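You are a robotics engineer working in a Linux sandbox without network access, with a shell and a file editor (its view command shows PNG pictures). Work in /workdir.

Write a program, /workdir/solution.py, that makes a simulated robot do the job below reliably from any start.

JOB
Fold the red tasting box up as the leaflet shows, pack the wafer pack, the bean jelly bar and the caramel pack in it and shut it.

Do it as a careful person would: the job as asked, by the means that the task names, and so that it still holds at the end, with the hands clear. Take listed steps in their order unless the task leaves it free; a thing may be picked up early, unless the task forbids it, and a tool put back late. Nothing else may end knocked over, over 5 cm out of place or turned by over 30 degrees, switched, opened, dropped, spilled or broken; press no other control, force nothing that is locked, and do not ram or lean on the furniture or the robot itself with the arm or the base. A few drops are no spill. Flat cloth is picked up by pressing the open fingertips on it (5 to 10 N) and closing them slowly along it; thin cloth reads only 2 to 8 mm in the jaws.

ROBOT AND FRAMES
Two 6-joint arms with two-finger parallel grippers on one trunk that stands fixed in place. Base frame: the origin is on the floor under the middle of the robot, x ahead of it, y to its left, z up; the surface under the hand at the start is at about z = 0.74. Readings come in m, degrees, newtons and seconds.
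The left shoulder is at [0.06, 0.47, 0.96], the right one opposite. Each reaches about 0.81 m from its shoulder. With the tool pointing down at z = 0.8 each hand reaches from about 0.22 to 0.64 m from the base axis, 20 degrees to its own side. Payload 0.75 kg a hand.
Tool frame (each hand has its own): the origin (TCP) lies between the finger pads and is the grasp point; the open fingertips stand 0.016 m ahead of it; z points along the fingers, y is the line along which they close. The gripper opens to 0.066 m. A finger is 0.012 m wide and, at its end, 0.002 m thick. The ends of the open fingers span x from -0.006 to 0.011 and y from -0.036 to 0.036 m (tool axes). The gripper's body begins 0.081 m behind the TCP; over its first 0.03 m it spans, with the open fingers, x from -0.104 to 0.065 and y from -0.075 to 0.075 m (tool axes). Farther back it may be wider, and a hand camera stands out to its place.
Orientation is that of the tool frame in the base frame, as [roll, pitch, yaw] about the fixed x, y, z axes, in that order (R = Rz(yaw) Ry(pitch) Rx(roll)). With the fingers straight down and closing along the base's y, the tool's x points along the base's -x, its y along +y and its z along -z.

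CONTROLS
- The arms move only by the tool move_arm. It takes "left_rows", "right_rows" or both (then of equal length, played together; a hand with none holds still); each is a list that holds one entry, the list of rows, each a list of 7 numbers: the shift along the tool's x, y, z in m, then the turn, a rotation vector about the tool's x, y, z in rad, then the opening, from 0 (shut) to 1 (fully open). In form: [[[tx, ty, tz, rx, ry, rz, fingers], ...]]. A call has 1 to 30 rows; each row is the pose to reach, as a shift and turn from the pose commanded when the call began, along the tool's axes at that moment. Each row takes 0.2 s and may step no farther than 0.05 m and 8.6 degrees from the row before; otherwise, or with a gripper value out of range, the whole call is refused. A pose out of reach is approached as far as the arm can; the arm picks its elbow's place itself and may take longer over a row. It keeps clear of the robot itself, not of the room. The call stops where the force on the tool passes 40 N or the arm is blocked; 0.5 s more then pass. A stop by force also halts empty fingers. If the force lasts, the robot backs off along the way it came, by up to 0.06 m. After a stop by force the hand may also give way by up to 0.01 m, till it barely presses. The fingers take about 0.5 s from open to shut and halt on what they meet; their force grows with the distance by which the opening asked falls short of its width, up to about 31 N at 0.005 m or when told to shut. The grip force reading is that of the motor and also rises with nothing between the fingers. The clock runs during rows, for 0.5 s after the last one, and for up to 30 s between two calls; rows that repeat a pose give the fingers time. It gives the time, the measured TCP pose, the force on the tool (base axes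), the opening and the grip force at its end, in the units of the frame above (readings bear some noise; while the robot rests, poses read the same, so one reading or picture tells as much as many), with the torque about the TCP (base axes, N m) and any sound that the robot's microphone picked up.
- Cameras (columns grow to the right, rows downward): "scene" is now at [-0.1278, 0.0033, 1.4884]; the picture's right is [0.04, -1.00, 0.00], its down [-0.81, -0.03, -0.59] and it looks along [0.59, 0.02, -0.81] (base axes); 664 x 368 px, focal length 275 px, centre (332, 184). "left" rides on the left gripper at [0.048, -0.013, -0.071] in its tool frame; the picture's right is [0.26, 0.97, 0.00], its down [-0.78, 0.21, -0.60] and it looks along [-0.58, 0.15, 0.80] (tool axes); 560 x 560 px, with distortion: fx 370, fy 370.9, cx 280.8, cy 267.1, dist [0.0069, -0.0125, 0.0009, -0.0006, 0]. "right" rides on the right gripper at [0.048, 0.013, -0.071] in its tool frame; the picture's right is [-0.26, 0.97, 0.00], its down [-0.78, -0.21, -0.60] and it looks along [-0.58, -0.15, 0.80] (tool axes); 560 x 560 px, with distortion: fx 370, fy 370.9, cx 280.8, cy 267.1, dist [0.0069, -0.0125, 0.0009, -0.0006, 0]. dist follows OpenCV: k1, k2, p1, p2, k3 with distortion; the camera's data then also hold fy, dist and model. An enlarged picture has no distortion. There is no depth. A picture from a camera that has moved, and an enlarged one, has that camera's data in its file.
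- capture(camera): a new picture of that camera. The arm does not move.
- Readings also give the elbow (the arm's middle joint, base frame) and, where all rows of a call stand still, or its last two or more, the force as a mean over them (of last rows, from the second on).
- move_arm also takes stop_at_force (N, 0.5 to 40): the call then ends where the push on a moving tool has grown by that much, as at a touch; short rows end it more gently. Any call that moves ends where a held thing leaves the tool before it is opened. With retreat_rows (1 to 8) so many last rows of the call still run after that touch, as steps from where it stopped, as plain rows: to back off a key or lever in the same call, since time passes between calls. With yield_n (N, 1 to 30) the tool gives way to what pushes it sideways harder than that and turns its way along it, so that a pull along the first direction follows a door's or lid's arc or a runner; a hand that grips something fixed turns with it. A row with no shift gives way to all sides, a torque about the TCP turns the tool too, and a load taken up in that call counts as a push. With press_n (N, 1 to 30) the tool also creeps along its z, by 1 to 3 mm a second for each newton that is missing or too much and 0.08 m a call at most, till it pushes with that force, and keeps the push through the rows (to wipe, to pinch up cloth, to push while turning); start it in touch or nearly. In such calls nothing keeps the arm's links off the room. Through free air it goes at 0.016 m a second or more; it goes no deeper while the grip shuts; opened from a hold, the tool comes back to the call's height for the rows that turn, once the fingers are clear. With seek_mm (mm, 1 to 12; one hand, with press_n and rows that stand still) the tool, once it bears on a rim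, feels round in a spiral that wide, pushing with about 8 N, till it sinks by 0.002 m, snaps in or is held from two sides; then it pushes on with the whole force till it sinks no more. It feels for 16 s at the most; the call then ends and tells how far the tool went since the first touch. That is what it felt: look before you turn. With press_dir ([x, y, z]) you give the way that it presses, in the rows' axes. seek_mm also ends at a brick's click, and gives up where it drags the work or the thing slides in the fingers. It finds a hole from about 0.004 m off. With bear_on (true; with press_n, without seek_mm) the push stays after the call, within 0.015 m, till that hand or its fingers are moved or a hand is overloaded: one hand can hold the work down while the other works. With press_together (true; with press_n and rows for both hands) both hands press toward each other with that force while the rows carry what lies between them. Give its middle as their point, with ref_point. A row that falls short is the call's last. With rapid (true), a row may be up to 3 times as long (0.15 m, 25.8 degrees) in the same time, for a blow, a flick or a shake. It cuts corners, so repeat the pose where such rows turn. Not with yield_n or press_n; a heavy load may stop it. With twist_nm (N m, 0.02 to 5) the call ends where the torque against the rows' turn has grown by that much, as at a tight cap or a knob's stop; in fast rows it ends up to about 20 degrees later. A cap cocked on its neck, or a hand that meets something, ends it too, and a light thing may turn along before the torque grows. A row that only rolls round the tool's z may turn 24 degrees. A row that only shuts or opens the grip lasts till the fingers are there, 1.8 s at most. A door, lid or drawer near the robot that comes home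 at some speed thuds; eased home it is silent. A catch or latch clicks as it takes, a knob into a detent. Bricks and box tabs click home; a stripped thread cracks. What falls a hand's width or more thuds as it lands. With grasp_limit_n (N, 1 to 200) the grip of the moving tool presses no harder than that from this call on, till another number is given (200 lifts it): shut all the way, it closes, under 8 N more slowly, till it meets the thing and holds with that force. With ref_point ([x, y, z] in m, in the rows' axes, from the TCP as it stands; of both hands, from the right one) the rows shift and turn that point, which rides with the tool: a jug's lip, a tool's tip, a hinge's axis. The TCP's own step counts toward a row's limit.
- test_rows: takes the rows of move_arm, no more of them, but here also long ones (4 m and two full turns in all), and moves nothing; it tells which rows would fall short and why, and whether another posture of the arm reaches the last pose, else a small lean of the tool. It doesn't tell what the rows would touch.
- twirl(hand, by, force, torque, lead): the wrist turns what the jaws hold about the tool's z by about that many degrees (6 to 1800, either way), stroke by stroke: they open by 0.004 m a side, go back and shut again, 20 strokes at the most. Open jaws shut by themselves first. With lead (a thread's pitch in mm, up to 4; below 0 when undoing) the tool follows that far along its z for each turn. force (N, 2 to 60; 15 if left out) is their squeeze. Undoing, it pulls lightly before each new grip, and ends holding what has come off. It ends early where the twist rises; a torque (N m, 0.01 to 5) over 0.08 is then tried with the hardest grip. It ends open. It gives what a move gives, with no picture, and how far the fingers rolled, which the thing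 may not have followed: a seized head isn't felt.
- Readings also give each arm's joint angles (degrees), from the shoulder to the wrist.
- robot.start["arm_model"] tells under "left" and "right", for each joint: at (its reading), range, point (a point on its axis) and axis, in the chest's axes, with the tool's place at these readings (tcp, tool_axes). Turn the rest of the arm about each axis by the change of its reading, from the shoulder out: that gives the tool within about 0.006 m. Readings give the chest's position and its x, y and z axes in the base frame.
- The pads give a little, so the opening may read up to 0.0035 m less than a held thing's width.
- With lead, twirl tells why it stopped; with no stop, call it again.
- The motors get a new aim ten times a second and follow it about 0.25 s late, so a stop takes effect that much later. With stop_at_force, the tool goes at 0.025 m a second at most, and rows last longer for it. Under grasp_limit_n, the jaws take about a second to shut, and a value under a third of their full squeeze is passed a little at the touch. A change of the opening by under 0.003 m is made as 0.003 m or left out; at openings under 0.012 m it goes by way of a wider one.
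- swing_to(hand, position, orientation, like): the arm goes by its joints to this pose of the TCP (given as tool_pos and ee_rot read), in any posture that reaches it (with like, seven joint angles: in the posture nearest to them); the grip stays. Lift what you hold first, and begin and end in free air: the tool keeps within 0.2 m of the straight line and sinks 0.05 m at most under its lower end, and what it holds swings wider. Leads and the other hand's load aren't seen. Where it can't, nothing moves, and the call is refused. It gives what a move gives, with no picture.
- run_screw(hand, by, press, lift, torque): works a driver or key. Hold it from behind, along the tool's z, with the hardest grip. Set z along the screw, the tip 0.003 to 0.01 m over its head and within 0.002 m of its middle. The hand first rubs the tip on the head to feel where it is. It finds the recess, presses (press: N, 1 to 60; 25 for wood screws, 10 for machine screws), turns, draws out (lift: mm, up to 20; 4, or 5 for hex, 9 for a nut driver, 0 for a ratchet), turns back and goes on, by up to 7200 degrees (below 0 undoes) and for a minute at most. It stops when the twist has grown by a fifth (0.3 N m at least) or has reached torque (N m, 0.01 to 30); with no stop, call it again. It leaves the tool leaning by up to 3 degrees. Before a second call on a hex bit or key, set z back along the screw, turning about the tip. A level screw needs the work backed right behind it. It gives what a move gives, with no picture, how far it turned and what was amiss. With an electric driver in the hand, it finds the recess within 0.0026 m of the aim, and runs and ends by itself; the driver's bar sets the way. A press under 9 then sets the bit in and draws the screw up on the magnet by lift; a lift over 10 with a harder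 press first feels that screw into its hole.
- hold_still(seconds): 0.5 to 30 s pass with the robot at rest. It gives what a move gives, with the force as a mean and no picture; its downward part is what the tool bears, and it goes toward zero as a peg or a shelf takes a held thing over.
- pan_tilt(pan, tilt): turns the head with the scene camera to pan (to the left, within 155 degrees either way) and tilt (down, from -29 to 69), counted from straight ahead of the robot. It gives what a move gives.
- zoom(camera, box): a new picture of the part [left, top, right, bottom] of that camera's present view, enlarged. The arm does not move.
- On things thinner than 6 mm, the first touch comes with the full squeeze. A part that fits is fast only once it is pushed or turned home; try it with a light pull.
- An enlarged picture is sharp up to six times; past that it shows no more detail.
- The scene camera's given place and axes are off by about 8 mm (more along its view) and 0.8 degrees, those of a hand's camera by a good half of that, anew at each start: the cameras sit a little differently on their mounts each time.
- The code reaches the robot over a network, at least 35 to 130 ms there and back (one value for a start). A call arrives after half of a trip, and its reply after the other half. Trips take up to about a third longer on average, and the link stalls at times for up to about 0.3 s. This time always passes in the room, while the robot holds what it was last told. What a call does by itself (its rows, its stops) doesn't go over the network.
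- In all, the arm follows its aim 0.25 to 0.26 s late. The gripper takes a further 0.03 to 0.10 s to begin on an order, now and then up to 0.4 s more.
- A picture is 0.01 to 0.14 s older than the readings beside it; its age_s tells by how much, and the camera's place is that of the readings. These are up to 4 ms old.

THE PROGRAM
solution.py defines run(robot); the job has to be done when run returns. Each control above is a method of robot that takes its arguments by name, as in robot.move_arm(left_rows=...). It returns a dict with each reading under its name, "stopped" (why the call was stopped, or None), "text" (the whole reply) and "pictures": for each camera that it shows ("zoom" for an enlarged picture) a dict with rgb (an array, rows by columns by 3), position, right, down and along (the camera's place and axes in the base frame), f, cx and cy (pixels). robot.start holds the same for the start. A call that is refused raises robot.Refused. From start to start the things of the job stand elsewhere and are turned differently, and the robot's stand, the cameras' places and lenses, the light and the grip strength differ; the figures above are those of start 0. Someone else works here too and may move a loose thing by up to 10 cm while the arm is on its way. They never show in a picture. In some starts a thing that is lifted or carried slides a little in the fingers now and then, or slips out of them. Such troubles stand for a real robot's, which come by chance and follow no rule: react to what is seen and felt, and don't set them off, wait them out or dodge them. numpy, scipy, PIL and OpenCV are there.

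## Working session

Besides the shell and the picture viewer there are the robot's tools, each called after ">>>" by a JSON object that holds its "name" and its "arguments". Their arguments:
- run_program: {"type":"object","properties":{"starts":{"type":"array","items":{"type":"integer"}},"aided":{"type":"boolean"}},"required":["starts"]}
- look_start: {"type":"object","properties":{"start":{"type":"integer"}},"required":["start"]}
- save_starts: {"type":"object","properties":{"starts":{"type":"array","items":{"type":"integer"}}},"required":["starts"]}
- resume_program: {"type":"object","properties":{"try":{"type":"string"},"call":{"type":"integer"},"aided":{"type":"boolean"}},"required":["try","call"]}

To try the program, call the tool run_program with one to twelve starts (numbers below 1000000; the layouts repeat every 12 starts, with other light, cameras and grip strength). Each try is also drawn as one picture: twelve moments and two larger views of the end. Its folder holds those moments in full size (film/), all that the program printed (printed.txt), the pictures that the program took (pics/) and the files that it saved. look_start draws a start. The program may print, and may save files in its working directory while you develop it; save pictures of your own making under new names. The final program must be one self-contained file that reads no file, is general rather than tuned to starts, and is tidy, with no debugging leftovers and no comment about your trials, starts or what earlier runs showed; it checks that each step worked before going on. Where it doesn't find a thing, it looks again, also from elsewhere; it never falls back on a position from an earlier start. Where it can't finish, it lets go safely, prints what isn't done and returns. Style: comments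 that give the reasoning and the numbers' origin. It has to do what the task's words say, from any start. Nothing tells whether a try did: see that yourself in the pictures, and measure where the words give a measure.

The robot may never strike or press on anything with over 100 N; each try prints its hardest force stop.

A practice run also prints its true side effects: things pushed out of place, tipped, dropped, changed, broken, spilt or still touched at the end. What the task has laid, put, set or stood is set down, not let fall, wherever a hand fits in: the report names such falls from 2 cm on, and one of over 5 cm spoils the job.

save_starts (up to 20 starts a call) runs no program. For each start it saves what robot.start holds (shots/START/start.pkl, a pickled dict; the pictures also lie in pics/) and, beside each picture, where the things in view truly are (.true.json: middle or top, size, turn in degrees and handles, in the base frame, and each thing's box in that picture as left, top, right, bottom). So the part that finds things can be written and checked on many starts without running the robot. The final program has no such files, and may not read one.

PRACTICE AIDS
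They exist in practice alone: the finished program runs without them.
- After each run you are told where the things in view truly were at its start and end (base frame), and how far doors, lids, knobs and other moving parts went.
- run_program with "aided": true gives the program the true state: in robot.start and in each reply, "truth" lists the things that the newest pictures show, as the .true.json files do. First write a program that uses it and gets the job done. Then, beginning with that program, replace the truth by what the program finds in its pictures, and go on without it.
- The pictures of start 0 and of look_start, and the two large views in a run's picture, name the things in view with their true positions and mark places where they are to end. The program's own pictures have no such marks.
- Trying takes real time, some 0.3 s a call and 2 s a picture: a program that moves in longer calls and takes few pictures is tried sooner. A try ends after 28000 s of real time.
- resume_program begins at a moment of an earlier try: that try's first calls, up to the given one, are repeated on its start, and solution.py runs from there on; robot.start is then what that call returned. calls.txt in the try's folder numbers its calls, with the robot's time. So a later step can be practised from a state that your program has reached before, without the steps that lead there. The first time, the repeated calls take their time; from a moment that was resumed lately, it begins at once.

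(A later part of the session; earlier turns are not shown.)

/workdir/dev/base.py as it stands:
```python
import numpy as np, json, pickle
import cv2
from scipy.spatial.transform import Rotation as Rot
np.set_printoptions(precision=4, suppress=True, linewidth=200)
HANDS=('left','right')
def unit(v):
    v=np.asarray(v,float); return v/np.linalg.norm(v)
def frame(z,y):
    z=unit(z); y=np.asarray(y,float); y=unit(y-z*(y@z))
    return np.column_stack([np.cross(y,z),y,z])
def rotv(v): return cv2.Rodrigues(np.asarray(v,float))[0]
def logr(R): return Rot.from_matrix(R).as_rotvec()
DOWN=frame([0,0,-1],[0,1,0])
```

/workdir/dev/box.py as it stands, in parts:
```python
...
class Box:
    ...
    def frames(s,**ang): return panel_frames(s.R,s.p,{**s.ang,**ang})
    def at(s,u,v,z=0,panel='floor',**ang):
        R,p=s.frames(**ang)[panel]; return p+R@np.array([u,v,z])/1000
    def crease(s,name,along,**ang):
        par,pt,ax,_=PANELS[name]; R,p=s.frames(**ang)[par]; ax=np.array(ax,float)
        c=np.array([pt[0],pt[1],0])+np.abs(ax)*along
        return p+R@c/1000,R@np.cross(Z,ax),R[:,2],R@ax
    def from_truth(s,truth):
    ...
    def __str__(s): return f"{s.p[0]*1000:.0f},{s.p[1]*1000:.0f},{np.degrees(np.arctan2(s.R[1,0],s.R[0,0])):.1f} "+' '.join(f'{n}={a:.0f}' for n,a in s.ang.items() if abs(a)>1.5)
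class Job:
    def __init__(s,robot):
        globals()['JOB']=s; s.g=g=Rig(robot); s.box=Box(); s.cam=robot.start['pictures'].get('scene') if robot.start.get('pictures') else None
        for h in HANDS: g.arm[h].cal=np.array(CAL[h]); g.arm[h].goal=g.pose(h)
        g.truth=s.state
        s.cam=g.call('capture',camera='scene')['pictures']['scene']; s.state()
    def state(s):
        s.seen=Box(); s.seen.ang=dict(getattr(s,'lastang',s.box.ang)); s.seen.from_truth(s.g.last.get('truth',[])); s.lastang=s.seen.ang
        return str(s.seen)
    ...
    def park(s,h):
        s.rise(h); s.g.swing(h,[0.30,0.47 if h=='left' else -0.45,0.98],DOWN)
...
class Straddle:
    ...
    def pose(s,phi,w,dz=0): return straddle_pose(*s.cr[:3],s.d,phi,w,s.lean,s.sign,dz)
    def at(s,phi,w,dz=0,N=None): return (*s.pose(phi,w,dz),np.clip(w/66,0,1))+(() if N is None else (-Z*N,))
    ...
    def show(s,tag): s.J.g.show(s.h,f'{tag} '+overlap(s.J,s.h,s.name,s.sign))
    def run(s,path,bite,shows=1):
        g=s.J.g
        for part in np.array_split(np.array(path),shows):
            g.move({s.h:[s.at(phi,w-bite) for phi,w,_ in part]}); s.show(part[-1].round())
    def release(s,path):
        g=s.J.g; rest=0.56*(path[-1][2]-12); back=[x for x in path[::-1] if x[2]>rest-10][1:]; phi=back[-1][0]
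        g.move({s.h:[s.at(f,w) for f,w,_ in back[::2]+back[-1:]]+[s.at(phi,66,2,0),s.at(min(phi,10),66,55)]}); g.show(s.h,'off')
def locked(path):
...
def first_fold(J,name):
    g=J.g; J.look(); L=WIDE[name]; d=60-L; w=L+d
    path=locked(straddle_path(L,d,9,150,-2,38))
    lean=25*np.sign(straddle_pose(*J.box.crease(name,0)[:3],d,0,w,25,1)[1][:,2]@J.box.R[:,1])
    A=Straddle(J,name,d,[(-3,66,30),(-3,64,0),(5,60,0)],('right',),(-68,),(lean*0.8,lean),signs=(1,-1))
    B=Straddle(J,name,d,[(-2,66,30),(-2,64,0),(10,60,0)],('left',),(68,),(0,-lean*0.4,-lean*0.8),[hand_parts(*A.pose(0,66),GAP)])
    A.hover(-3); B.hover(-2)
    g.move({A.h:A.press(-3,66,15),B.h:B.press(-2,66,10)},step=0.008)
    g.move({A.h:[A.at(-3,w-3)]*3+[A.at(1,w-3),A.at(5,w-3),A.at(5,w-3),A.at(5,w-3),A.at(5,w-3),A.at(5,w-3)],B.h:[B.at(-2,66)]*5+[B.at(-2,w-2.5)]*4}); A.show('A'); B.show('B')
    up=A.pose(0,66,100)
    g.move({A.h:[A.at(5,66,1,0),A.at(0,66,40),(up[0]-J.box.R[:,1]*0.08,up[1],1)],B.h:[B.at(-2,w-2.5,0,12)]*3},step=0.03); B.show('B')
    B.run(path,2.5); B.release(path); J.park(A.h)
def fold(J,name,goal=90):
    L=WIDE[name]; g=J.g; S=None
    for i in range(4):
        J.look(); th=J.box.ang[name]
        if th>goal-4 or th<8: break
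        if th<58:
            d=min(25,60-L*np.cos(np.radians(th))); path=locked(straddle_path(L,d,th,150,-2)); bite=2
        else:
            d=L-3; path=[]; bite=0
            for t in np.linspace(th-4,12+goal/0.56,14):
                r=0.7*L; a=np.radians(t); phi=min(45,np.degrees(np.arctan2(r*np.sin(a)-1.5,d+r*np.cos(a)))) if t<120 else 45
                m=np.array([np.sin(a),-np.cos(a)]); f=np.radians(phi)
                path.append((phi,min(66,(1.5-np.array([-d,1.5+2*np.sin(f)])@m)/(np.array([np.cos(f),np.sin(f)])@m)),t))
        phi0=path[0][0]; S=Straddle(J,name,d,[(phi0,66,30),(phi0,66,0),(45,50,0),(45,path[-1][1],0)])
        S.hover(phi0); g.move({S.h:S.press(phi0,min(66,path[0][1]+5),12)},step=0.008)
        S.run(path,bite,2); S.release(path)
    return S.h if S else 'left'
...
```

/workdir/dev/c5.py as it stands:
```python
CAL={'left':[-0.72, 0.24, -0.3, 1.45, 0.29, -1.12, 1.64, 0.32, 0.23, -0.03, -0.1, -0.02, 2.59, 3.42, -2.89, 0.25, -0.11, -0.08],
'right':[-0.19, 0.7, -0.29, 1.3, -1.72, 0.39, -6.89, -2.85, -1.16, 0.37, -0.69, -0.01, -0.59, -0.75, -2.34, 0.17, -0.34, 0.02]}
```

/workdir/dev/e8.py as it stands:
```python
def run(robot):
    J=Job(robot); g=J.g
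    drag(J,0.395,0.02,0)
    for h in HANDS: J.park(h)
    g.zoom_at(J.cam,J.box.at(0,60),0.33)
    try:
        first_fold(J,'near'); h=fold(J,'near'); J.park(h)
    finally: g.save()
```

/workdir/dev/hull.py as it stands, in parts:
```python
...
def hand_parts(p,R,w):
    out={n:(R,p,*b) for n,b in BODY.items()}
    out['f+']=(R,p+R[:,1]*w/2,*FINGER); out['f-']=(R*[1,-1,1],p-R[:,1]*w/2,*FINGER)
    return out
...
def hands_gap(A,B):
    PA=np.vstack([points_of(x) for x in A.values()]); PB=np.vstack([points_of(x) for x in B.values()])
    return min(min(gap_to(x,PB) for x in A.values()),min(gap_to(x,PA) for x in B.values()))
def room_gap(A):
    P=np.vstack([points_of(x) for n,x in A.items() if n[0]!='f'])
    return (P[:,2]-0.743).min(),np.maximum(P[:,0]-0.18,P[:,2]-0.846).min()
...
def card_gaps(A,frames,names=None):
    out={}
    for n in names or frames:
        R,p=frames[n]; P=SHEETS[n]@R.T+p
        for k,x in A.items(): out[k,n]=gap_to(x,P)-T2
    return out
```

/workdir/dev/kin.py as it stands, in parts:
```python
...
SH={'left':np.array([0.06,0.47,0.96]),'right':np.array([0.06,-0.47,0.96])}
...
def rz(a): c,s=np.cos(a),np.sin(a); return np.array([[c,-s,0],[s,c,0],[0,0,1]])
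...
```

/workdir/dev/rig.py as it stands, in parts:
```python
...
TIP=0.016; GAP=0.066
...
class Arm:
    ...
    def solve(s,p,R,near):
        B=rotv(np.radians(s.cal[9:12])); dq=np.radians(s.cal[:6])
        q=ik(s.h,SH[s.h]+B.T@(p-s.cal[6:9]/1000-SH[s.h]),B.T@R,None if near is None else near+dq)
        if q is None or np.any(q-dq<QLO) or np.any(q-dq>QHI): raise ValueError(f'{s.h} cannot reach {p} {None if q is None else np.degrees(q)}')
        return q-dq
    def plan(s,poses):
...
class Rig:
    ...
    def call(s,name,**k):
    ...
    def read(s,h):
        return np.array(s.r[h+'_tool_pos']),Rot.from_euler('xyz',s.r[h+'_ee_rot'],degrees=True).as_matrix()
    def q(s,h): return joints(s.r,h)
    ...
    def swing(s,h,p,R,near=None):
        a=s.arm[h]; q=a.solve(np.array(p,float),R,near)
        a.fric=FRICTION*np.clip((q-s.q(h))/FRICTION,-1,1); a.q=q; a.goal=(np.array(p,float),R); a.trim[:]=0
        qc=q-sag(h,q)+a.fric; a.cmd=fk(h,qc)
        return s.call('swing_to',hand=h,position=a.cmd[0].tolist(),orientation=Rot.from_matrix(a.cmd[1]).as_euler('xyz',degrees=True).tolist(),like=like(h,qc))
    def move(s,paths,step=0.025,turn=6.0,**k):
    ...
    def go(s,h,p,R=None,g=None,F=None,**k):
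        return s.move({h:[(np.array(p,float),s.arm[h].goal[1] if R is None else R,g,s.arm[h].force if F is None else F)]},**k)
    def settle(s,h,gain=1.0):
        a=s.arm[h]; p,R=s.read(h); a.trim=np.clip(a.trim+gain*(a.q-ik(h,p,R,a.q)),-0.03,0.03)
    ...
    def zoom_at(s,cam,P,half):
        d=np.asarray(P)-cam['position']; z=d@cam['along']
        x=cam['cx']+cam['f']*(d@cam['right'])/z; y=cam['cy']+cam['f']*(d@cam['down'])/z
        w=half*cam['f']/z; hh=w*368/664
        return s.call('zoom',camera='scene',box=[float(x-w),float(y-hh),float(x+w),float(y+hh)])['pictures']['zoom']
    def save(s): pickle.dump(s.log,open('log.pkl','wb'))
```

```bash
cd /workdir; cat ov.py; cat dev/e7.py; head -40 runs/017_start5/printed.txt; grep -n "def lift" -A28 runs/020_start5/solution.py | head -50
```

```text
import pickle,glob,sys
exec(''.join(open('dev/'+f).read() for f in('base.py','kin.py','model.py','rig.py','box.py')))
run,name,h=sys.argv[1:4]; lo,hi=map(int,sys.argv[4:6]); d=glob.glob(f'runs/{run}_*')[0]; exec(open('dev/c%s.py'%d.split('start')[1]).read())
a=Arm(h); a.cal=np.array(CAL[h]); b=Box()
for n,nm,st,r in pickle.load(open(d+'/log.pkl','rb')):
    import io,contextlib
    with contextlib.redirect_stdout(io.StringIO()): b.from_truth(r.get('truth',[]))
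    if 'left_tool_pos' not in r or not lo<=n<=hi: continue
    q=ik(h,np.array(r[h+'_tool_pos']),Rot.from_euler('xyz',r[h+'_ee_rot'],degrees=True).as_matrix(),joints(r,h)); p,R=a.true(q); w=r[h+'_grip_width']
    c,nn,up,ax=b.crease(name,0); sg=np.sign(R[:,1]@nn); th=np.radians(b.ang[name])
    o=p+TIP*R[:,2]+sg*w/2*R[:,1]-c; i=p+TIP*R[:,2]-sg*w/2*R[:,1]-c
    e=nn*np.cos(th)+up*np.sin(th); m=-nn*np.sin(th)+up*np.cos(th)
    print(n,f"t{r['t']:.1f} th {b.ang[name]:.1f} phi {np.degrees(np.arcsin(sg*R[:,1]@up)):.1f} inner {i@nn*1000:.1f} {i@up*1000-1.5:.1f} outer along {o@e*1000:.1f} overlap {1.5-o@m*1000:.1f} w {w*1000:.1f} f {r[h+'_gripper_force']}",np.round(r[h+'_contact_force']))
def run(robot):
    g=setup(robot); h='left'
    g.call('capture',camera='scene'); W=boxframe(g)
    c,nn,L=(-87.1,230),(-1,0),41
    n=g.B@[*nn,0]
    def Q(th,r,tool=None,off=0):
        a=np.radians(th); e=n*np.cos(a)+Z*np.sin(a); b=np.radians(th if tool is None else tool)
        t=n*np.cos(b)+Z*np.sin(b); y=n*np.sin(b)-Z*np.cos(b)
        return W(*c,1.5)+e*r/1000+t*TIP-y*off/1000,frame(-t,-y)
    def P(phi,w,dz=0,d=20):
        a=np.radians(phi); y=n*np.cos(a)+Z*np.sin(a); z=n*np.sin(a)-Z*np.cos(a)
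        return W(*c,3+dz)-n*d/1000+y*w/2000-TIP*z,frame(z,-y)
    g.swing(h,*Q(70,30)); g.go(h,*Q(65,12),0.5); g.settle(h); g.go(h,*Q(65,12),0.5); g.show(h,'at')
    g.move({h:[(*Q(65,12),0)]*2}); g.show(h,'shut')
    g.move({h:[(*Q(t,12),0) for t in (80,95,110,120)]}); g.show(h,'120'); g.settle(h,0.7)
    for t in (130,137):
        g.move({h:[(*Q(t,12),0)]}); g.show(h,t)
    g.move({h:[(*Q(135,r,off=-(w/2-1.5)*-1),w/66) for r,w in((14,14),(20,22),(28,30),(33,34))]}); g.show(h,'out')
    g.move({h:[(*P(45,33,0,33),33/66,-Z*8)]}); g.show(h,'straddle')
    for w in (26,20,14,9,5):
        g.move({h:[(*P(45,w,0,33),w/66)]}); g.show(h,w)
    g.call('capture',camera=h)
    g.move({h:[(*P(45,20,3,40),20/66,[0,0,0]),(*P(40,66,25,55),1),(*P(0,66,70,20),1)]}); g.show(h,'up')
    g.save()
3 down l e -1.6 1.5 -1.3 F -3 2 3 w 39.2 0.1 B403,17,1,-7,t0 N lid wing=25 lid flap=2
4 near l e -0.2 1.7 -0.1 F 2 -1 3 w 16.3 0.4 B403,18,1,-7,t0 N lid wing=20 lid flap=2
5 shut l e -0.5 1.8 -0.2 F 2 0 4 w 13.8 8.0 B403,18,1,-7,t0 N lid wing=19 lid flap=2
6 65 l e -0.4 -2.1 0.6 F -1 0 -5 w 5.8 9.3 B408,12,3,-8,t1 N lid wing=44 lid flap=2
7 65 l e 1.7 -2.8 2.9 F 0 -2 -1 w 2.0 32.8 B403,13,1,-7,t0 N lid wing=62 lid flap=2
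8 95 l e 4.0 -2.8 3.4 F -6 4 10 w 1.9 33.4 B400,13,1,-8,t0 N lid wing=93 lid flap=2
9 back l e 2.5 -0.2 2.9 F -1 2 11 w 1.9 33.5 B412,20,1,-5,t0 N lid wing=59 lid flap=2
10 rest l e 2.1 0.3 2.7 F -2 3 0 w 52.2 0.0 B412,20,1,-5,t0 N lid wing=46 lid flap=2
12 120 l e 5.4 -2.3 7.4 F -2 2 10 w 1.9 32.9 B407,19,1,-7,t0 N lid wing=118 lid flap=2
13 back l e 1.9 -2.2 7.3 F 2 -2 6 w 1.8 33.2 B407,19,1,-7,t0 N lid wing=74 lid flap=2
14 rest l e 1.2 -1.2 7.2 F -2 1 -1 w 52.8 0.1 B407,19,1,-7,t0 N lid wing=59 lid flap=2
STOPPED 16 stopped in row 8 (left hand): the held thing left the tool; the commanded pose is now the measured one
16 140 l e 0.0 0.0 0.0 F 2 -2 -1 w 0.0 20.0 B437,11,1,-10,t0 N lid wing=45 lid flap=2
17 back l e 2.6 -2.1 7.0 F 7 -4 -4 w 0.0 20.6 B437,11,1,-10,t0 N lid wing=45 lid flap=2
18 rest l e 1.9 -1.7 6.9 F 0 -1 0 w 53.1 0.1 B437,11,1,-10,t0 N lid wing=45 lid flap=2
20 140 l e 2.7 -4.5 10.1 F -10 5 5 w 0.0 24.9 B440,6,1,-12,t0 N lid wing=40 lid flap=2
22 later l e 3.5 -4.6 9.5 F -5 3 4 w 0.0 25.4 B440,6,1,-12,t0 N lid wing=39 lid flap=2
23 back l e 3.3 -1.9 7.9 F 6 -4 -4 w 0.0 25.9 B440,7,1,-12,t0 N lid wing=45 lid flap=2
24 rest l e 3.9 -1.1 7.6 F 1 0 0 w 53.2 0.0 B440,7,1,-12,t0 N lid wing=45 lid flap=2
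278:def lift(J,name,sq=12,press=15,top=26,psi=30,phi0=-3.0,hands=None,rows=5):
279-    g=J.g; J.look(); L=WIDE[name]; d=min(18,60-L); opts=[]
280-    for h in hands or HANDS_FOR[name]:
281-        for along in SPOTS[name]:
282-            c,n,up,ax=J.box.crease(name,along)
283-            for lean in (psi,-psi):
284-                for sign in (1,-1):
285-                    P=[straddle_pose(c,n,up,d,phi,w,l,sign,dz) for phi,w,l,dz in((0,64,0,30),(-3,64,0,0),(5,60,lean,0),(top,55,lean,0),(top,66,lean,20))]
286-                    opts.append(((along!=SPOTS[name][0])+3*(P[2][1][2,0]>0),h,P,(along,lean,sign)))
287-    cost,h,q,(along,lean,sign)=J.choose(opts); a=g.arm[h]
288-    print('lift',name,h,along,lean,sign,round(cost,1),np.degrees(q).round())
289-    c,n,up,ax=J.box.crease(name,along)
290-    P=lambda phi,w,dz=0,l=0: straddle_pose(c,n,up,d,phi,w,l,sign,dz); w0=min(66,L+d+5)
291-    J.enter(h,q,*P(phi0,w0,12),w0/66); a.at=-sign
292-    g.move({h:[(*P(phi0,w0,4),None)]},step=0.008); g.settle(h)
293-    g.move({h:[(*P(phi0,w0),None,[0,0,0]),(*P(phi0,w0),None,-Z*press/2),(*P(phi0,w0),None,-Z*press)]},step=0.008)
294-    a.width=(L+d)/66
295-    g.move({h:[(*P(phi0,L+d),0)]*2},grasp_limit_n=sq); g.show(h,'shut '+overlap(J,h,name,sign))
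296-    w=g.r[h+'_grip_width']*1000; w=np.clip(w,L+d-5,L+d+5)
297-    side=np.sign(P(0,w,0,lean)[1][2,0])*-1
298-    def T(phi,l):
299-        p,R=P(phi,w,0,l); x0=P(phi,w,0,0)[1][:,0]
300-        return p-ax*(ax@(side*0.006*(R[:,0]-x0))),R
301-    g.move({h:[(*T(phi0+f*(top-phi0),k*lean),0) for f,k in((.05,.27),(.1,.53),(.2,.78),(.4,1),(.7,1),(1,1))]},turn=9,rapid=True); g.show(h,f'top '+overlap(J,h,name,sign))
302-    a.width=None
303-    g.move({h:[(*T(top,lean),None,[0,0,0]),(*P(top,w,3,lean),None)]})
304-    g.move({h:[(*P(top,66,4,lean),1),(*P(top,66,6,lean),1),(*P(top/2,66,35,lean),1)]},grasp_limit_n=200); g.show(h,'up')
305-    return h
306-def drag(J,x,y,yaw):
```

```bash
cd /workdir; python3 - <<'E'
s=open('dev/box.py').read()
a=s.index("    def run(s,path"); b=s.index("    def release")
s=s[:a]+'''    def shut(s,phi,w,N=None):
        s.J.g.arm[s.h].width=w/66
        return (*s.pose(phi,w),0)+(() if N is None else (-Z*N,))
    def run(s,path,squeeze,shows=1):
        g=s.J.g
        for part in np.array_split(np.array(path),shows):
            g.move({s.h:[s.shut(phi,w) for phi,w,_ in part]},grasp_limit_n=squeeze); s.show(part[-1].round())
'''+s[b:]
s=s.replace("""        g.move({s.h:[s.at(f,w) for f,w,_ in back[::2]+back[-1:]]+[s.at(phi,66,2,0),s.at(min(phi,10),66,55)]}); g.show(s.h,'off')""","""        g.arm[s.h].width=None; g.arm[s.h].grip=g.r[s.h+'_grip_width']/GAP
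        g.move({s.h:[s.at(f,w) for f,w,_ in back[::2]+back[-1:]]+[s.at(phi,66,2,0),s.at(min(phi,10),66,55)]}); g.show(s.h,'off')""")
a=s.index("    g.move({A.h:[A.at(-3,w-3)]*3"); b=s.index("def fold")
s=s[:a]+'''    g.move({A.h:[A.shut(-3,w)]*2},grasp_limit_n=12); A.show('A'); w0=np.clip(g.r[A.h+'_grip_width']*1000,w-4,w+2)
    g.move({A.h:[A.shut(1,w0)]+[A.shut(6,w0)]*4,B.h:[B.at(-2,66)]*2+[B.shut(-2,w)]*3},grasp_limit_n=12); A.show('A'); B.show('B')
    up=A.pose(0,66,100); g.arm[A.h].width=None
    g.move({A.h:[A.at(6,66,1,0),A.at(0,66,40),(up[0]-J.box.R[:,1]*0.08,up[1],1)],B.h:[B.shut(-2,w,12)]*3},step=0.03); B.show('B')
    B.run(path,10); B.release(path); J.park(A.h)
'''+s[b:]
s=s.replace("S.run(path,bite,2)","S.run(path,10,2)")
open('dev/box.py','w').write(s)
E
./mk box.py c5.py e8.py && python3 dry.py 5
```

```text
PLAN near right -68 -20.0 1 11.7 z [ 0.04  0.34 -0.94] x [-0.1  -0.93 -0.34]
PLAN near left 68 20.0 1 17.3 z [-0.04 -0.34 -0.94] x [-0.1  -0.93  0.34]
tight {(25, 'plate right'): 1}
left min [ -52.  -22.   82.  -36.   23. -123.] max [  1.  48. 127.  -1.  74.   1.]
right min [  6. -20.  77.  -2.  24. -51.] max [ 60.  44. 125.  28.  76.  57.]
dry ok
```

>>> {"name": "run_program", "arguments": {"starts": [5], "aided": true}}

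```text
start 5: the program ran to its end; ended at 91 s after 50 calls; force stops 2, the hardest at 40 N; side effects: none; picture: runs/025_start5/film.png
truly, at the start (base frame, m): red tasting box middle [0.399, 0.015, 0.741], turned -6.0 degrees; wafer pack middle [0.604, -0.246, 0.75], turned 32.0 degrees; red tasting box inside top [0.399, 0.017, 0.743], turned -6.0 degrees; bean jelly bar middle [0.367, -0.227, 0.75], turned -24.0 degrees; caramel pack middle [0.348, 0.454, 0.749], turned -6.0 degrees; red tasting box inner wall middle [0.383, -0.146, 0.741], turned to 0.0 degrees (shut 90.0, open 0.0); red tasting box wall top middle [0.385, -0.118, 0.741], turned to -0.0 degrees (shut 90.0, open 0.0); red tasting box front wall middle [0.388, -0.091, 0.741], turned to -0.0 degrees (shut 90.0, open 0.0); red tasting box left front ear middle [0.273, -0.08, 0.741], turned to -0.0 degrees (shut 90.0, open 0.0); red tasting box right front ear middle [0.504, -0.104, 0.741], turned to -0.0 degrees (shut 90.0, open 0.0); red tasting box left back ear middle [0.295, 0.132, 0.741], turned to 0.0 degrees (shut 90.0, open 0.0); red tasting box back wall middle [0.41, 0.121, 0.741], turned to -0.0 degrees (shut 90.0, open 0.0); red tasting box left lid wing middle [0.316, 0.235, 0.741], turned to 0.0 degrees (shut 90.0, open 0.0); red tasting box lid middle [0.421, 0.221, 0.741], turned to 0.0 degrees (shut 90.0, open 0.0); red tasting box left side middle [0.284, 0.027, 0.741], turned to 0.0 degrees (shut 90.0, open 0.0); red tasting box right side middle [0.515, 0.003, 0.741], turned to 0.0 degrees (shut 90.0, open 0.0)
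truly, at the end (base frame, m): red tasting box middle [0.502, 0.016, 0.741], turned 3.0 degrees; wafer pack middle [0.604, -0.246, 0.75], turned 32.0 degrees; red tasting box inside top [0.502, 0.018, 0.743], turned 3.0 degrees; bean jelly bar middle [0.367, -0.227, 0.75], turned -24.0 degrees; caramel pack middle [0.348, 0.454, 0.749], turned -6.0 degrees; short divider middle [0.307, -0.47, 0.762], turned -90.0 degrees; short divider middle [0.343, -0.47, 0.762], turned -90.0 degrees; short divider middle [0.379, -0.47, 0.762], turned -90.0 degrees; short divider stand middle [0.343, -0.47, 0.748], turned -90.0 degrees; clear cover middle [0.52, -0.47, 0.775], turned -90.0 degrees; red tasting box lid flap middle [0.486, 0.319, 0.742], turned to 0.1 degrees (shut 90.0, open 0.0); red tasting box left lid wing middle [0.385, 0.221, 0.742], turned to 0.1 degrees (shut 90.0, open 0.0); long divider middle [0.317, -0.76, 0.762], turned -90.0 degrees; long divider middle [0.353, -0.76, 0.762], turned -90.0 degrees; long divider stand middle [0.335, -0.76, 0.748], turned -90.0 degrees; red tasting box lid middle [0.491, 0.223, 0.742], turned to -0.1 degrees (shut 90.0, open 0.0)
truly, parts that move: red tasting box inner wall turns from 90 (shut) to 0 (open) degrees: 0 at the start, 0 to 0.1 on the way, -0 at the end; red tasting box wall top turns from 90 (shut) to 0 (open) degrees: -0 at the start, -0.1 to -0 on the way, -0.1 at the end; red tasting box front wall turns from 90 (shut) to 0 (open) degrees: -0 at the start, -0 to 0.7 on the way, 0.4 at the end; red tasting box left front ear turns from 90 (shut) to 0 (open) degrees: -0 at the start, -1.3 to -0 on the way, -1 at the end; red tasting box right front ear turns from 90 (shut) to 0 (open) degrees: -0 at the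 start, -0 to -0 on the way, 0 at the end; red tasting box left back ear turns from 90 (shut) to 0 (open) degrees: 0 at the start, -1.3 to 0.1 on the way, -1.2 at the end; red tasting box back wall turns from 90 (shut) to 0 (open) degrees: -0 at the start, -0 to 0.3 on the way, 0.1 at the end; red tasting box left lid wing turns from 90 (shut) to 0 (open) degrees: 0 at the start, 0 to 0.1 on the way, 0.1 at the end
2 r 0 0 0 F 0 -1 -7 w 66.0 0.1 399,20,-2.3 
PLAN near right -68 -20.0 1 11.7 z [ 0.01  0.34 -0.94] x [-0.04 -0.94 -0.34]
PLAN near left 68 10.0 1 17.5 z [-0.01 -0.17 -0.98] x [-0.04 -0.98  0.17]
19 A d9.9 r47.8 ov1.3 r e -0.0 -1.8 1.5 r -1 0 0 F -4 -7 22 w 57.8 9.1 399,20,-2.3 
20 A d10.0 r48.0 ov1.3 r e -0.6 -1.8 0.7 r -1 1 -1 F -7 -8 23 w 57.2 9.9 399,20,-2.1 near=10
20 B d8.5 r45.9 ov10.9 l e -0.2 2.1 -1.1 r -1 -1 0 F -5 8 16 w 55.2 9.3 399,20,-2.1 near=10
21 B d7.0 r46.2 ov10.9 l e -0.4 1.7 -1.2 r -1 -1 0 F 0 2 17 w 54.0 10.2 400,21,-1.7 near=10
22 [38. 52. 62.] d3.5 r46.1 ov9.6 l e -5.4 1.0 -2.7 r 2 -3 2 F -13 8 21 w 47.9 6.7 400,19,-2.4 near=50
23 off l e 0.5 -2.2 -1.8 r 0 0 0 F 0 0 -6 w 65.6 0.0 407,18,-2.0 near=21
PLAN near left 35 10 -1 10.2 z [-0.01 -0.17 -0.98] x [ 0.03  0.98 -0.17]
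31 [43. 49. 79.] d10.8 r42.5 ov12.7 l e -3.5 -0.2 -0.4 r -2 3 2 F -14 10 23 w 48.7 8.2 407,18,-1.9 near=68
STOPPED 32 stopped in row 10 (left hand): the force on the tool passed its limit at 40 N (the readings are from after the stop); the commanded pose is now the measured one
32 [ 45.   9. 138.] d-0.2 r46.7 ov12.0 l e 0.0 0.0 0.0 r 0 0 0 F 8 -5 3 w 44.8 7.3 425,13,-1.2 near=58
33 off l e 1.8 -3.5 10.1 r 0 -1 1 F 8 -9 -4 w 65.6 0.2 431,11,-0.7 near=34
PLAN near left 35 20 -1 18.0 z [-0.   -0.34 -0.94] x [ 0.01  0.94 -0.34]
36 [32. 45. 86.] d19.4 r21.5 ov14.5 l e 1.0 1.1 -2.3 r -2 1 2 F -4 2 14 w 35.4 0.9 429,13,-0.9 near=92
37 [ 45.  12. 138.] d8.4 r10.1 ov2.6 l e -5.5 1.0 -1.3 r -2 3 2 F -14 10 23 w 2.6 12.8 433,11,-1.3 near=135
38 off l e -1.3 -0.6 -1.5 r 0 -1 0 F 8 -8 -4 w 65.8 0.0 440,12,-1.0 near=69
PLAN near left 35 30 -1 59.5 z [-0.01 -0.5  -0.87] x [ 0.01  0.87 -0.5 ]
41 [ 43.  45. 115.] d20.2 r48.3 ov5.3 l e -7.7 -0.8 4.5 r -2 4 2 F -18 11 32 w 56.8 8.3 465,16,0.9 near=64
STOPPED 42 stopped in row 3 (left hand): the force on the tool passed its limit at 40 N (the readings are from after the stop); the commanded pose is now the measured one
42 [ 45.   6. 173.] d10.9 r48.5 ov8.1 l e 0.0 0.0 0.0 r 0 0 0 F 11 -7 -1 w 51.0 1.6 475,14,1.3 near=62
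43 off l e 1.7 1.0 -2.7 r 0 0 0 F 8 -7 -4 w 65.6 0.1 489,16,2.6 near=57
PLAN near left 35 30 -1 37.4 z [ 0.02 -0.5  -0.87] x [-0.04  0.87 -0.5 ]
46 [14. 30. 98.] d25.1 r11.5 ov4.6 l e 0.5 -0.9 0.6 r -1 1 2 F -4 1 13 w 27.6 1.3 489,16,2.5 near=95
47 [ 15.  20. 138.] d14.5 r9.3 ov3.1 l e -7.2 -1.6 0.4 r 1 2 2 F -10 5 19 w 13.2 7.4 489,16,2.5 near=108
48 off l e -0.5 -1.7 -0.8 r 0 0 0 F 0 0 -5 w 65.8 0.1 502,16,3.1 near=69
```

```bash
cd /workdir
cp dev/box.py dev/box_old.py; python3 - <<'E'
s=open('dev/box.py').read()
a=s.index("class Job:")
head=s[:a]
body='''class Way:
    def __init__(s,h,keys,cost=0.0,**more): s.h=h; s.keys=keys; s.cost=cost; s.checked=False; s.__dict__.update(more)
    def parts(s): return [hand_parts(p,R,g*GAP) for p,R,g,*_ in s.keys]
def tight(gap,want=0.010): return max(0,1000*(want-gap))**2/4
class Job:
    def __init__(s,robot):
        globals()['JOB']=s; s.g=g=Rig(robot); s.box=Box()
        for h in HANDS: g.arm[h].cal=np.array(CAL[h]); g.arm[h].goal=g.pose(h)
        g.truth=s.state
        s.cam=g.call('capture',camera='scene')['pictures']['scene']; s.look()
    def state(s):
        s.seen=Box(); s.seen.ang=dict(getattr(s,'lastang',s.box.ang)); s.seen.from_truth(s.g.last.get('truth',[])); s.lastang=s.seen.ang
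        return str(s.seen)
    def look(s):
        s.state()
        if s.seen.p[2]: s.box=s.seen
    def park(s,*hands):
        for h in hands or HANDS:
            spot=np.array([0.30,0.47 if h=='left' else -0.45,0.98])
            if np.linalg.norm(s.g.arm[h].goal[0]-spot)>0.01: s.rise(h); s.g.swing(h,spot,DOWN)
    def above(s,h,p,R,q,z=0.88):
        for k in (0.3,.6,1,1.5):
            top=np.array([*(p[:2]+k*0.1*unit(SH[h][:2]-p[:2])),max(z,p[2])])
            try: s.g.arm[h].solve(top,R,q); return top
            except ValueError: pass
        raise ValueError('no way up')
    def rise(s,h):
        a=s.g.arm[h]; p,R=a.goal
        if p[2]<0.875: s.g.go(h,s.above(h,p,R,a.q),R,F=np.zeros(3),step=0.03)
    def reachable(s,ways):
        out=[]
        for w in ways:
            r=s.g.arm[w.h].plan(w.keys)
            if r: w.cost+=r[0]; w.q=r[1]; out.append(w)
        if not out: raise ValueError('no way to reach')
        return sorted(out,key=lambda w:w.cost)
    def check(s,w):
        if not w.checked:
            w.checked=True; w.solids=w.parts()
            w.cost+=max(sum(tight(x) for x in room_gap(A)) for A in w.solids)
            for F in getattr(w,'avoid',()):
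                w.cost+=max(tight(min(card_gaps(A,F).values()),0.006) for A in w.solids)
        return w.cost
    def choose(s,ways):
        best=None
        for w in s.reachable(ways):
            if best and w.cost>=best.cost: break
            if s.check(w)<(best.cost if best else np.inf): best=w
        s.tell(best); return best
    def pair(s,first,second):
        best=(np.inf,); second=s.reachable(second)
        for _,a,b in sorted(((a.cost+b.cost,a,b) for a in s.reachable(first) for b in second),key=lambda x:x[0]):
            if _>=best[0]: break
            cost=s.check(a)+s.check(b)
            if cost<best[0]:
                gap=min(hands_gap(A,B) for A in a.solids for B in b.solids); cost+=tight(gap,0.02)
                if cost<best[0]: best=(cost,a,b,gap)
        s.tell(best[1]); s.tell(best[2]); print('PLAN gap',round(best[3]*1000)); return best[1:3]
    def tell(s,w): R=w.keys[-1][1]; print('PLAN',w.h,round(w.cost,1),getattr(w,'tag',''),'z',R[:,2].round(1),'x',R[:,0].round(1))
    def enter(s,*ways):
        g=s.g
        for w in ways:
            p,R,grip=w.keys[0][:3]; s.rise(w.h); g.arm[w.h].width=None; g.arm[w.h].at=0
            g.swing(w.h,s.above(w.h,p,R,w.q),R,w.q)
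        g.move({w.h:[(w.keys[0][0]+Z*max(0,0.84-w.keys[0][0][2]),*w.keys[0][1:3]),w.keys[0][:3]] for w in ways},step=0.03,grasp_limit_n=200)
        for w in ways: g.settle(w.h)
def tipped(tip,R,w=0.0,side=0):
    return tip-TIP*R[:,2]-side*w/2*R[:,1],R,w/GAP
def holds(J,h,spots,away,panel='floor',leans=(0,10,20,30,40),w=0.05,avoid=()):
    ways=[]; b=J.box
    for i,(u,v) in enumerate(spots):
        for lean in leans:
            for sign in (1,-1):
                a=np.radians(lean); R=frame(-Z*np.cos(a)-away*np.sin(a),sign*np.cross(Z,away))
                tip=b.at(u,v); tip[2]=0.743+0.006*np.sin(a)
                ways.append(Way(h,[tipped(tip+Z*0.006,R,w),tipped(tip,R,w)],2*i+lean/10,tag=(u,v,lean),avoid=avoid))
    return ways
def press(J,w,N=10):
    J.g.move({w.h:[(*w.keys[1],-Z*k*N) for k in(0,.5,1)]},step=0.008)
def unpress(J,w):
    J.g.move({w.h:[(*w.keys[1],np.zeros(3)),(w.keys[1][0]+Z*0.02,*w.keys[1][1:]),(w.keys[1][0]+Z*0.07,*w.keys[1][1:])]},step=0.03)
def straddle_pose(c,n,up,d,phi,w,lean,sign,dz=0.0):
    a=np.radians(phi); y=n*np.cos(a)+up*np.sin(a); z=n*np.sin(a)-up*np.cos(a)
    R=frame(rotv(y*np.radians(lean))@z,sign*y)
    low=0.006*abs(R[:,0]@up)+0.002*max(0,np.sin(a))
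    return c-n*d/1000+up*((1.5+dz)/1000+low)+y*w/2000-TIP*R[:,2],R
def straddle_state(th,L,d,phi):
    a,f=np.radians([th,phi]); m=np.array([np.sin(a),-np.cos(a)]); I=np.array([-d,1.5+2*max(0,np.sin(f))]); y=np.array([np.cos(f),np.sin(f)])
    E=L*np.array([np.cos(a),np.sin(a)])+1.5*m-I
    return (E@y if th-phi<90 else (1.5-I@m)/(y@m)),E@[-y[1],y[0]]
WIDE={'near':49.3,'far':49.3,'near_w':40.9,'far_w':40.9,'flap':40.4,'inner':46.3}
def overlap(J,h,name,sign):
    J.state(); b=J.seen; p,R=J.g.pose(h); w=J.g.r[h+'_grip_width']; c,nn,up,ax=b.crease(name,0); th=np.radians(b.ang[name])
    e=nn*np.cos(th)+up*np.sin(th); m=-nn*np.sin(th)+up*np.cos(th); o=p+TIP*R[:,2]+sign*w/2*R[:,1]-c; i=o-sign*w*R[:,1]
    return f"d{-i@nn*1000:.1f} r{o@e*1000:.1f} ov{1.5-o@m*1000:.1f}"
def leaning(cr,phi,lean,toward,sign):
    c,n,up,ax=cr; a=np.radians(phi); y=n*np.cos(a)+up*np.sin(a); z=n*np.sin(a)-up*np.cos(a); l=np.radians(lean)
    return frame(z*np.cos(l)-toward*np.sin(l),sign*y)
def straddles(J,h,name,d,spots,leans,toward,keys):
    ways=[]
    for i,along in enumerate(spots):
        cr=J.box.crease(name,along)
        for lean in leans:
            for sign in (1,-1):
                def at(phi,w,dz=0,cr=cr,lean=lean,sign=sign):
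                    R=leaning(cr,phi,lean,toward,sign); c,n,up,ax=cr; low=0.006*abs(R[:,0]@up)+0.002*max(0,np.sin(np.radians(phi)))
                    return tipped(c-n*d/1000+up*((1.5+dz)/1000+low),R,w/1000,-sign)
                ways.append(Way(h,[at(*k) for k in keys],2*i+abs(lean)/5,at=at,sign=sign,tag=(along,lean)))
    return ways
def straddle_path(L,d,th0,phi0,top):
    s0=straddle_state(th0,L,d,phi0)[1]; out=[]; phi=phi0
    for th in range(th0,120,6):
        while phi<top and straddle_state(th,L,d,phi)[1]>s0+0.01: phi+=0.25
        out.append((phi,straddle_state(th,L,d,phi)[0],th))
        if phi>=top: return out
def prise(J,name):
    g=J.g; L=WIDE[name]; d=60-L; w=L+d; V=J.box.R[:,1]; path=straddle_path(L,d,9,-2,38)
    A,B=J.pair(straddles(J,'right',name,d,(-68,),(15,20,25,30,35),-V,[(-3,66,5),(-3,66,0),(6,60,0)]),
               straddles(J,'left',name,d,(68,),(0,10,20,25),V,[(-2,66,5),(-2,66,0),(38,50,0)]))
    J.enter(A,B); show=lambda X,t: g.show(X.h,t+' '+overlap(J,X.h,name,X.sign))
    def shut(X,phi,w): g.arm[X.h].width=w/66; return (*X.at(phi,w)[:2],0)
    for X in (A,B): g.arm[X.h].at=-X.sign
    g.move({X.h:[(*X.keys[1],-Z*k*N) for k in(0,.5,1)] for X,N in((A,15),(B,10))},step=0.008)
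    g.move({A.h:[shut(A,-3,w)]*2},grasp_limit_n=12); show(A,'A'); w0=np.clip(g.r[A.h+'_grip_width']*1000,w-4,w+2)
    g.move({A.h:[shut(A,1,w0)]+[shut(A,6,w0)]*4,B.h:[B.keys[1]]*2+[shut(B,-2,w)]*3},grasp_limit_n=12); show(A,'A'); show(B,'B')
    up=A.at(0,66,100); g.arm[A.h].width=None
    g.move({A.h:[(*A.at(6,66,1),np.zeros(3)),A.at(0,66,40),(up[0]-V*0.08,*up[1:])],B.h:[(*shut(B,-2,w),-Z*12)]*3},step=0.03)
    g.move({B.h:[shut(B,phi,w) for phi,w,_ in path]},grasp_limit_n=8); show(B,'B')
    g.arm[B.h].width=None; g.arm[B.h].grip=g.r[B.h+'_grip_width']/GAP; back=[x for x in path[::-1] if x[2]>14][1:]; phi=back[-1][0]
    g.move({B.h:[B.at(f,w) for f,w,_ in back[::2]+back[-1:]]+[(*B.at(phi,66,2),np.zeros(3)),B.at(phi,66,55)]})
def sweeps(J,h,name,spots,leans,toward,top,phis=(-15,-5),deep=12):
    ways=[]; L=WIDE[name]; th0=J.box.ang[name]
    for i,along in enumerate(spots):
        cr=J.box.crease(name,along)
        for lean in leans:
          for phi0 in phis:
            for sign in (1,-1):
                def at(th,out=0,rise=0,cr=cr,lean=lean,sign=sign,phi0=phi0):
                    c,n,up,ax=cr; phi=np.interp(th,(50,110),(phi0,-3)); R=leaning(cr,phi,lean,toward,sign); a,f=np.radians([th,phi])
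                    e=n*np.cos(a)+up*np.sin(a); m=n*np.sin(a)-up*np.cos(a); z=n*np.sin(f)-up*np.cos(f); y=n*np.cos(f)+up*np.sin(f)
                    tip=c+(L*e+1.5*m+deep*z if th-phi<90 else (L-deep)*e+1.5*m)/1000+(out*y+rise*up)/1000
                    tip=tip+up*max(0,0.006*abs(R[:,0]@up)-0.0005-(tip-c)@up)
                    return tipped(tip,R,0.05 if th>th0+1 else 0.05,sign)
                ways.append(Way(h,[at(th0,8,15),at(th0,8),at(max(th0,60)),at(110),at(top)],2*i+abs(lean)/5+(phi0-phis[0])/3,at=at,sign=sign,cr=cr,tag=(along,lean,phi0)))
    return ways
def sweep(J,name,S,H,top):
    g=J.g; th0=J.box.ang[name]; c,n,up,ax=S.cr; show=lambda t: g.show(S.h,f'{t} '+overlap(J,S.h,name,S.sign))
    J.enter(H,S); press(J,H); g.arm[S.h].at=S.sign
    def force(th):
        a=np.radians(th); return -2.5*(n*np.sin(a)-up*np.cos(a))-np.interp(th,(30,70),(4,0))*(n*np.cos(a)+up*np.sin(a))
    g.move({S.h:[S.at(th0,8),S.at(th0),(*S.at(th0),-4*n)]},step=0.01); show('touch')
    for part in np.array_split(np.linspace(th0,top,14)[1:],4):
        g.move({S.h:[(*S.at(t),force(t)) for t in part]}); show(round(part[-1]))
    g.show(H.h,'holder'); rest=0.56*(top-12)
    g.move({S.h:[(*S.at(t),np.zeros(3)) for t in np.linspace(top,rest-8,7)[1:]]+[S.at(rest-8,6),S.at(rest-8,6,30)]}); show('off')
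    unpress(J,H)
def fold_side(J,name,top=166):
    V=J.box.R[:,1]; s=1 if name=='far' else -1; flat=J.box.frames(**{name:150}); stand=J.box.frames()
    other='near' if name=='far' else 'far'; avoid=[{k:F[k] for k in F if k.startswith(('near','far')) and k[-1]!='w'} for F in(flat,stand)]
    S,H=J.pair(sweeps(J,'right',name,(-45,-60),(0,10,20,30),-V,top),holds(J,'left',[(-s*10,35),(-s*10,55)],V,avoid=avoid))
    sweep(J,name,S,H,top)
def drag(J,x,y,yaw):
    g=J.g
    for i in range(2):
        J.look(); b=J.box; goal=Box(); goal.p=np.array([x,y,b.p[2]]); goal.R=rz(np.radians(yaw))
        if max(np.linalg.norm(b.at(0,v)-goal.at(0,v)) for v in(-100,250))<0.015: return
        ways=[J.choose([Way(h,[tipped(k.at(-30,v,1.5+dz),frame(-Z,k.R[:,1]),GAP) for k,dz in((b,15),(b,0),(goal,0),(goal,15))])]) for h,v in(('left',230),('right',-110))]
        J.enter(*ways)
        g.move({w.h:[(*w.keys[1],[0,0,0]),(*w.keys[1],-Z*4),(w.keys[2][0]+0.006*unit(w.keys[2][0]-w.keys[1][0]),*w.keys[2][1:]),(*w.keys[2],[0,0,0]),w.keys[3]] for w in ways},step=0.012); g.show('left','drag')
def see(J):
    J.park(); J.g.zoom_at(J.cam,J.box.at(0,60),0.33); J.look(); print(J.g.n,'SEE',J.box)
def resumed(robot):
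    J=Job(robot)
    for h in HANDS:
        p,R=J.g.pose(h); J.g.swing(h,p+Z*0.01,R,J.g.q(h))
    see(J); return J
'''
open('dev/box.py','w').write(head+body)
E
cat > dev/e8.py <<'E'
def run(robot):
    J=resumed(robot); g=J.g
    try:
        fold_side(J,'near'); see(J)
        prise(J,'far'); see(J)
        if J.box.ang['far']>10: fold_side(J,'far'); see(J)
    finally: g.save()
E
./mk box.py c5.py e8.py && time python3 dry.py 5 025 24; sed -n 20,28p runs/025_start5/calls.txt
```

```text
PLAN right 8.7 (-45, 20, -5) z [ 0.1  0.3 -0.9] x [-0.  -0.9 -0.3]
PLAN left 5.7 (10, 55, 10) z [-0.  -0.2 -1. ] x [-0.  -1.   0.2]
PLAN gap 18
PLAN right 8.9 (-68, 30) z [ 0.1  0.5 -0.9] x [-0.   0.9  0.5]
PLAN left 8.2 (68, 10) z [ 0.6 -0.2 -0.8] x [ 0.1  1.  -0.1]
PLAN gap 23
tight {}
left min [ -53.  -22.   36.  -17.   21. -132.] max [  1.  64. 127.  56.  80.  60.]
right min [  6. -20.  52.  -2.  26. -51.] max [ 61.  61. 125.  32.  76. 115.]
dry ok
20 27.7 s move_arm
21 29.8 s move_arm
22 32.4 s move_arm
23 35.4 s move_arm
24 36.2 s move_arm
25 37.9 s swing_to
26 39.2 s move_arm
27 42.2 s swing_to
28 43.4 s move_arm
real	0m2.234s
user	0m2.300s
sys	0m0.060s
```

>>> {"name": "resume_program", "arguments": {"try": "025_start5", "call": 23, "aided": true}}

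```text
start 5: the program ran to its end; ended at 96 s after 38 calls; force stops 0; side effects: none; picture: runs/026_start5/film.png
truly, at the start (base frame, m): red tasting box middle [0.399, 0.015, 0.741], turned -6.0 degrees; wafer pack middle [0.604, -0.246, 0.75], turned 32.0 degrees; red tasting box inside top [0.399, 0.017, 0.743], turned -6.0 degrees; bean jelly bar middle [0.367, -0.227, 0.75], turned -24.0 degrees; caramel pack middle [0.348, 0.454, 0.749], turned -6.0 degrees; red tasting box inner wall middle [0.383, -0.146, 0.741], turned to 0.0 degrees (shut 90.0, open 0.0); red tasting box wall top middle [0.385, -0.118, 0.741], turned to -0.0 degrees (shut 90.0, open 0.0); red tasting box front wall middle [0.388, -0.091, 0.741], turned to -0.0 degrees (shut 90.0, open 0.0); red tasting box left front ear middle [0.273, -0.08, 0.741], turned to -0.0 degrees (shut 90.0, open 0.0); red tasting box right front ear middle [0.504, -0.104, 0.741], turned to -0.0 degrees (shut 90.0, open 0.0); red tasting box left back ear middle [0.295, 0.132, 0.741], turned to 0.0 degrees (shut 90.0, open 0.0); red tasting box back wall middle [0.41, 0.121, 0.741], turned to -0.0 degrees (shut 90.0, open 0.0); red tasting box left lid wing middle [0.316, 0.235, 0.741], turned to 0.0 degrees (shut 90.0, open 0.0); red tasting box lid middle [0.421, 0.221, 0.741], turned to 0.0 degrees (shut 90.0, open 0.0); red tasting box left side middle [0.284, 0.027, 0.741], turned to 0.0 degrees (shut 90.0, open 0.0); red tasting box right side middle [0.515, 0.003, 0.741], turned to 0.0 degrees (shut 90.0, open 0.0)
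truly, at the end (base frame, m): red tasting box middle [0.408, 0.019, 0.741], turned -2.0 degrees; wafer pack middle [0.604, -0.246, 0.75], turned 32.0 degrees; red tasting box inside top [0.408, 0.021, 0.743], turned -2.0 degrees; bean jelly bar middle [0.367, -0.227, 0.75], turned -24.0 degrees; caramel pack middle [0.348, 0.454, 0.749], turned -6.0 degrees; short divider middle [0.307, -0.47, 0.762], turned -90.0 degrees; short divider middle [0.343, -0.47, 0.762], turned -90.0 degrees; short divider middle [0.379, -0.47, 0.762], turned -90.0 degrees; short divider stand middle [0.343, -0.47, 0.748], turned -90.0 degrees; clear cover middle [0.52, -0.47, 0.775], turned -90.0 degrees; red tasting box lid flap middle [0.417, 0.323, 0.742], turned to 0.1 degrees (shut 90.0, open 0.0); red tasting box left lid wing middle [0.308, 0.233, 0.742], turned to 0.1 degrees (shut 90.0, open 0.0); red tasting box lid middle [0.414, 0.226, 0.742], turned to -0.1 degrees (shut 90.0, open 0.0); long divider middle [0.317, -0.76, 0.762], turned -90.0 degrees; long divider middle [0.353, -0.76, 0.762], turned -90.0 degrees; long divider stand middle [0.335, -0.76, 0.748], turned -90.0 degrees
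truly, parts that move: red tasting box inner wall turns from 90 (shut) to 0 (open) degrees: 0 at the start, 0 to 0.1 on the way, 0 at the end; red tasting box wall top turns from 90 (shut) to 0 (open) degrees: -0 at the start, -0 to -0 on the way, -0 at the end; red tasting box front wall turns from 90 (shut) to 0 (open) degrees: -0 at the start, -0 to 0.2 on the way, 0.1 at the end; red tasting box left front ear turns from 90 (shut) to 0 (open) degrees: -0 at the start, -12.4 to -0 on the way, -3.7 at the end; red tasting box right front ear turns from 90 (shut) to 0 (open) degrees: -0 at the start, -0 to 0.2 on the way, 0.2 at the end; red tasting box left back ear turns from 90 (shut) to 0 (open) degrees: 0 at the start, -12.3 to 0.1 on the way, -3.7 at the end; red tasting box back wall turns from 90 (shut) to 0 (open) degrees: -0 at the start, -0 to 0.3 on the way, 0.1 at the end; red tasting box left lid wing turns from 90 (shut) to 0 (open) degrees: 0 at the start, 0 to 0.1 on the way, 0.1 at the end
8 SEE 406,19,-2.2 near=21
PLAN right 8.7 (-45, 20, -5) z [ 0.1  0.3 -0.9] x [-0.  -0.9 -0.3]
PLAN left 5.7 (10, 55, 10) z [-0.  -0.2 -1. ] x [-0.  -1.   0.2]
PLAN gap 18
13 touch d7.0 r42.9 ov12.4 r e 3.7 -0.7 0.9 r 0 0 -1 F -11 -11 4 w 51.4 2.7 407,19,-1.7 near=20
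14 65 d21.3 r38.6 ov8.3 r e -6.0 -0.5 -6.5 r 0 1 -1 F -6 -1 -7 w 51.2 1.5 408,20,-1.5 near=50
15 99 d49.4 r36.5 ov2.7 r e -3.1 0.9 -0.2 r 0 1 -1 F -12 -9 5 w 51.2 2.4 408,20,-1.4 near=89
16 132 d68.2 r33.3 ov4.4 r e -3.8 2.6 0.3 r 0 0 -1 F -10 -8 4 w 51.0 1.9 408,20,-1.4 near=126
17 166 d73.3 r30.6 ov4.9 r e -10.2 6.8 11.2 r -1 0 -1 F -12 -13 20 w 51.5 3.3 408,20,-1.3 near=142 near_b=-12 near_f=-12
17 holder l e 0.1 3.7 -0.9 r 0 0 0 F 0 0 11 w 49.5 0.1 408,20,-1.3 near=142 near_b=-12 near_f=-12
18 off d31.6 r67.5 ov-0.8 r e 1.0 0.0 -0.7 r 0 1 0 F 2 1 -5 w 50.5 0.0 408,20,-1.3 near=72 near_b=-4 near_f=-4
24 SEE 408,19,-1.5 near=72 near_b=-4 near_f=-4
PLAN right 9.0 (-68, 30) z [ 0.1  0.5 -0.9] x [-0.   0.9  0.5]
PLAN left 7.6 (68, 10) z [ 0.6 -0.2 -0.8] x [ 0.1  1.  -0.1]
PLAN gap 23
29 A d-0.4 r44.4 ov-2.1 r e 2.5 -1.0 0.9 r -1 -2 -4 F 5 7 16 w 44.1 3.4 408,20,-1.7 near=72 near_b=-4 near_f=-4
30 A d-2.1 r12.7 ov-2.8 r e -7.3 -1.1 -3.7 r 1 -2 -5 F -3 -1 13 w 10.8 0.9 408,18,-0.0 near=72 near_b=-4 near_f=-4
30 B d0.2 r48.7 ov-0.9 l e 3.4 2.6 1.3 r -1 1 1 F -5 3 6 w 49.0 2.9 408,18,-0.0 near=72 near_b=-4 near_f=-4
STOPPED 32 stopped in row 5 (left hand): the held thing left the tool; the commanded pose is now the measured one
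32 B d-3.7 r22.3 ov-6.6 l e 0.0 0.0 0.0 r 0 0 0 F -2 2 1 w 19.2 0.1 410,20,-1.7 near=72 near_b=-4 near_f=-4
38 SEE 409,19,-1.5 near=72 near_b=-4 near_f=-4
```

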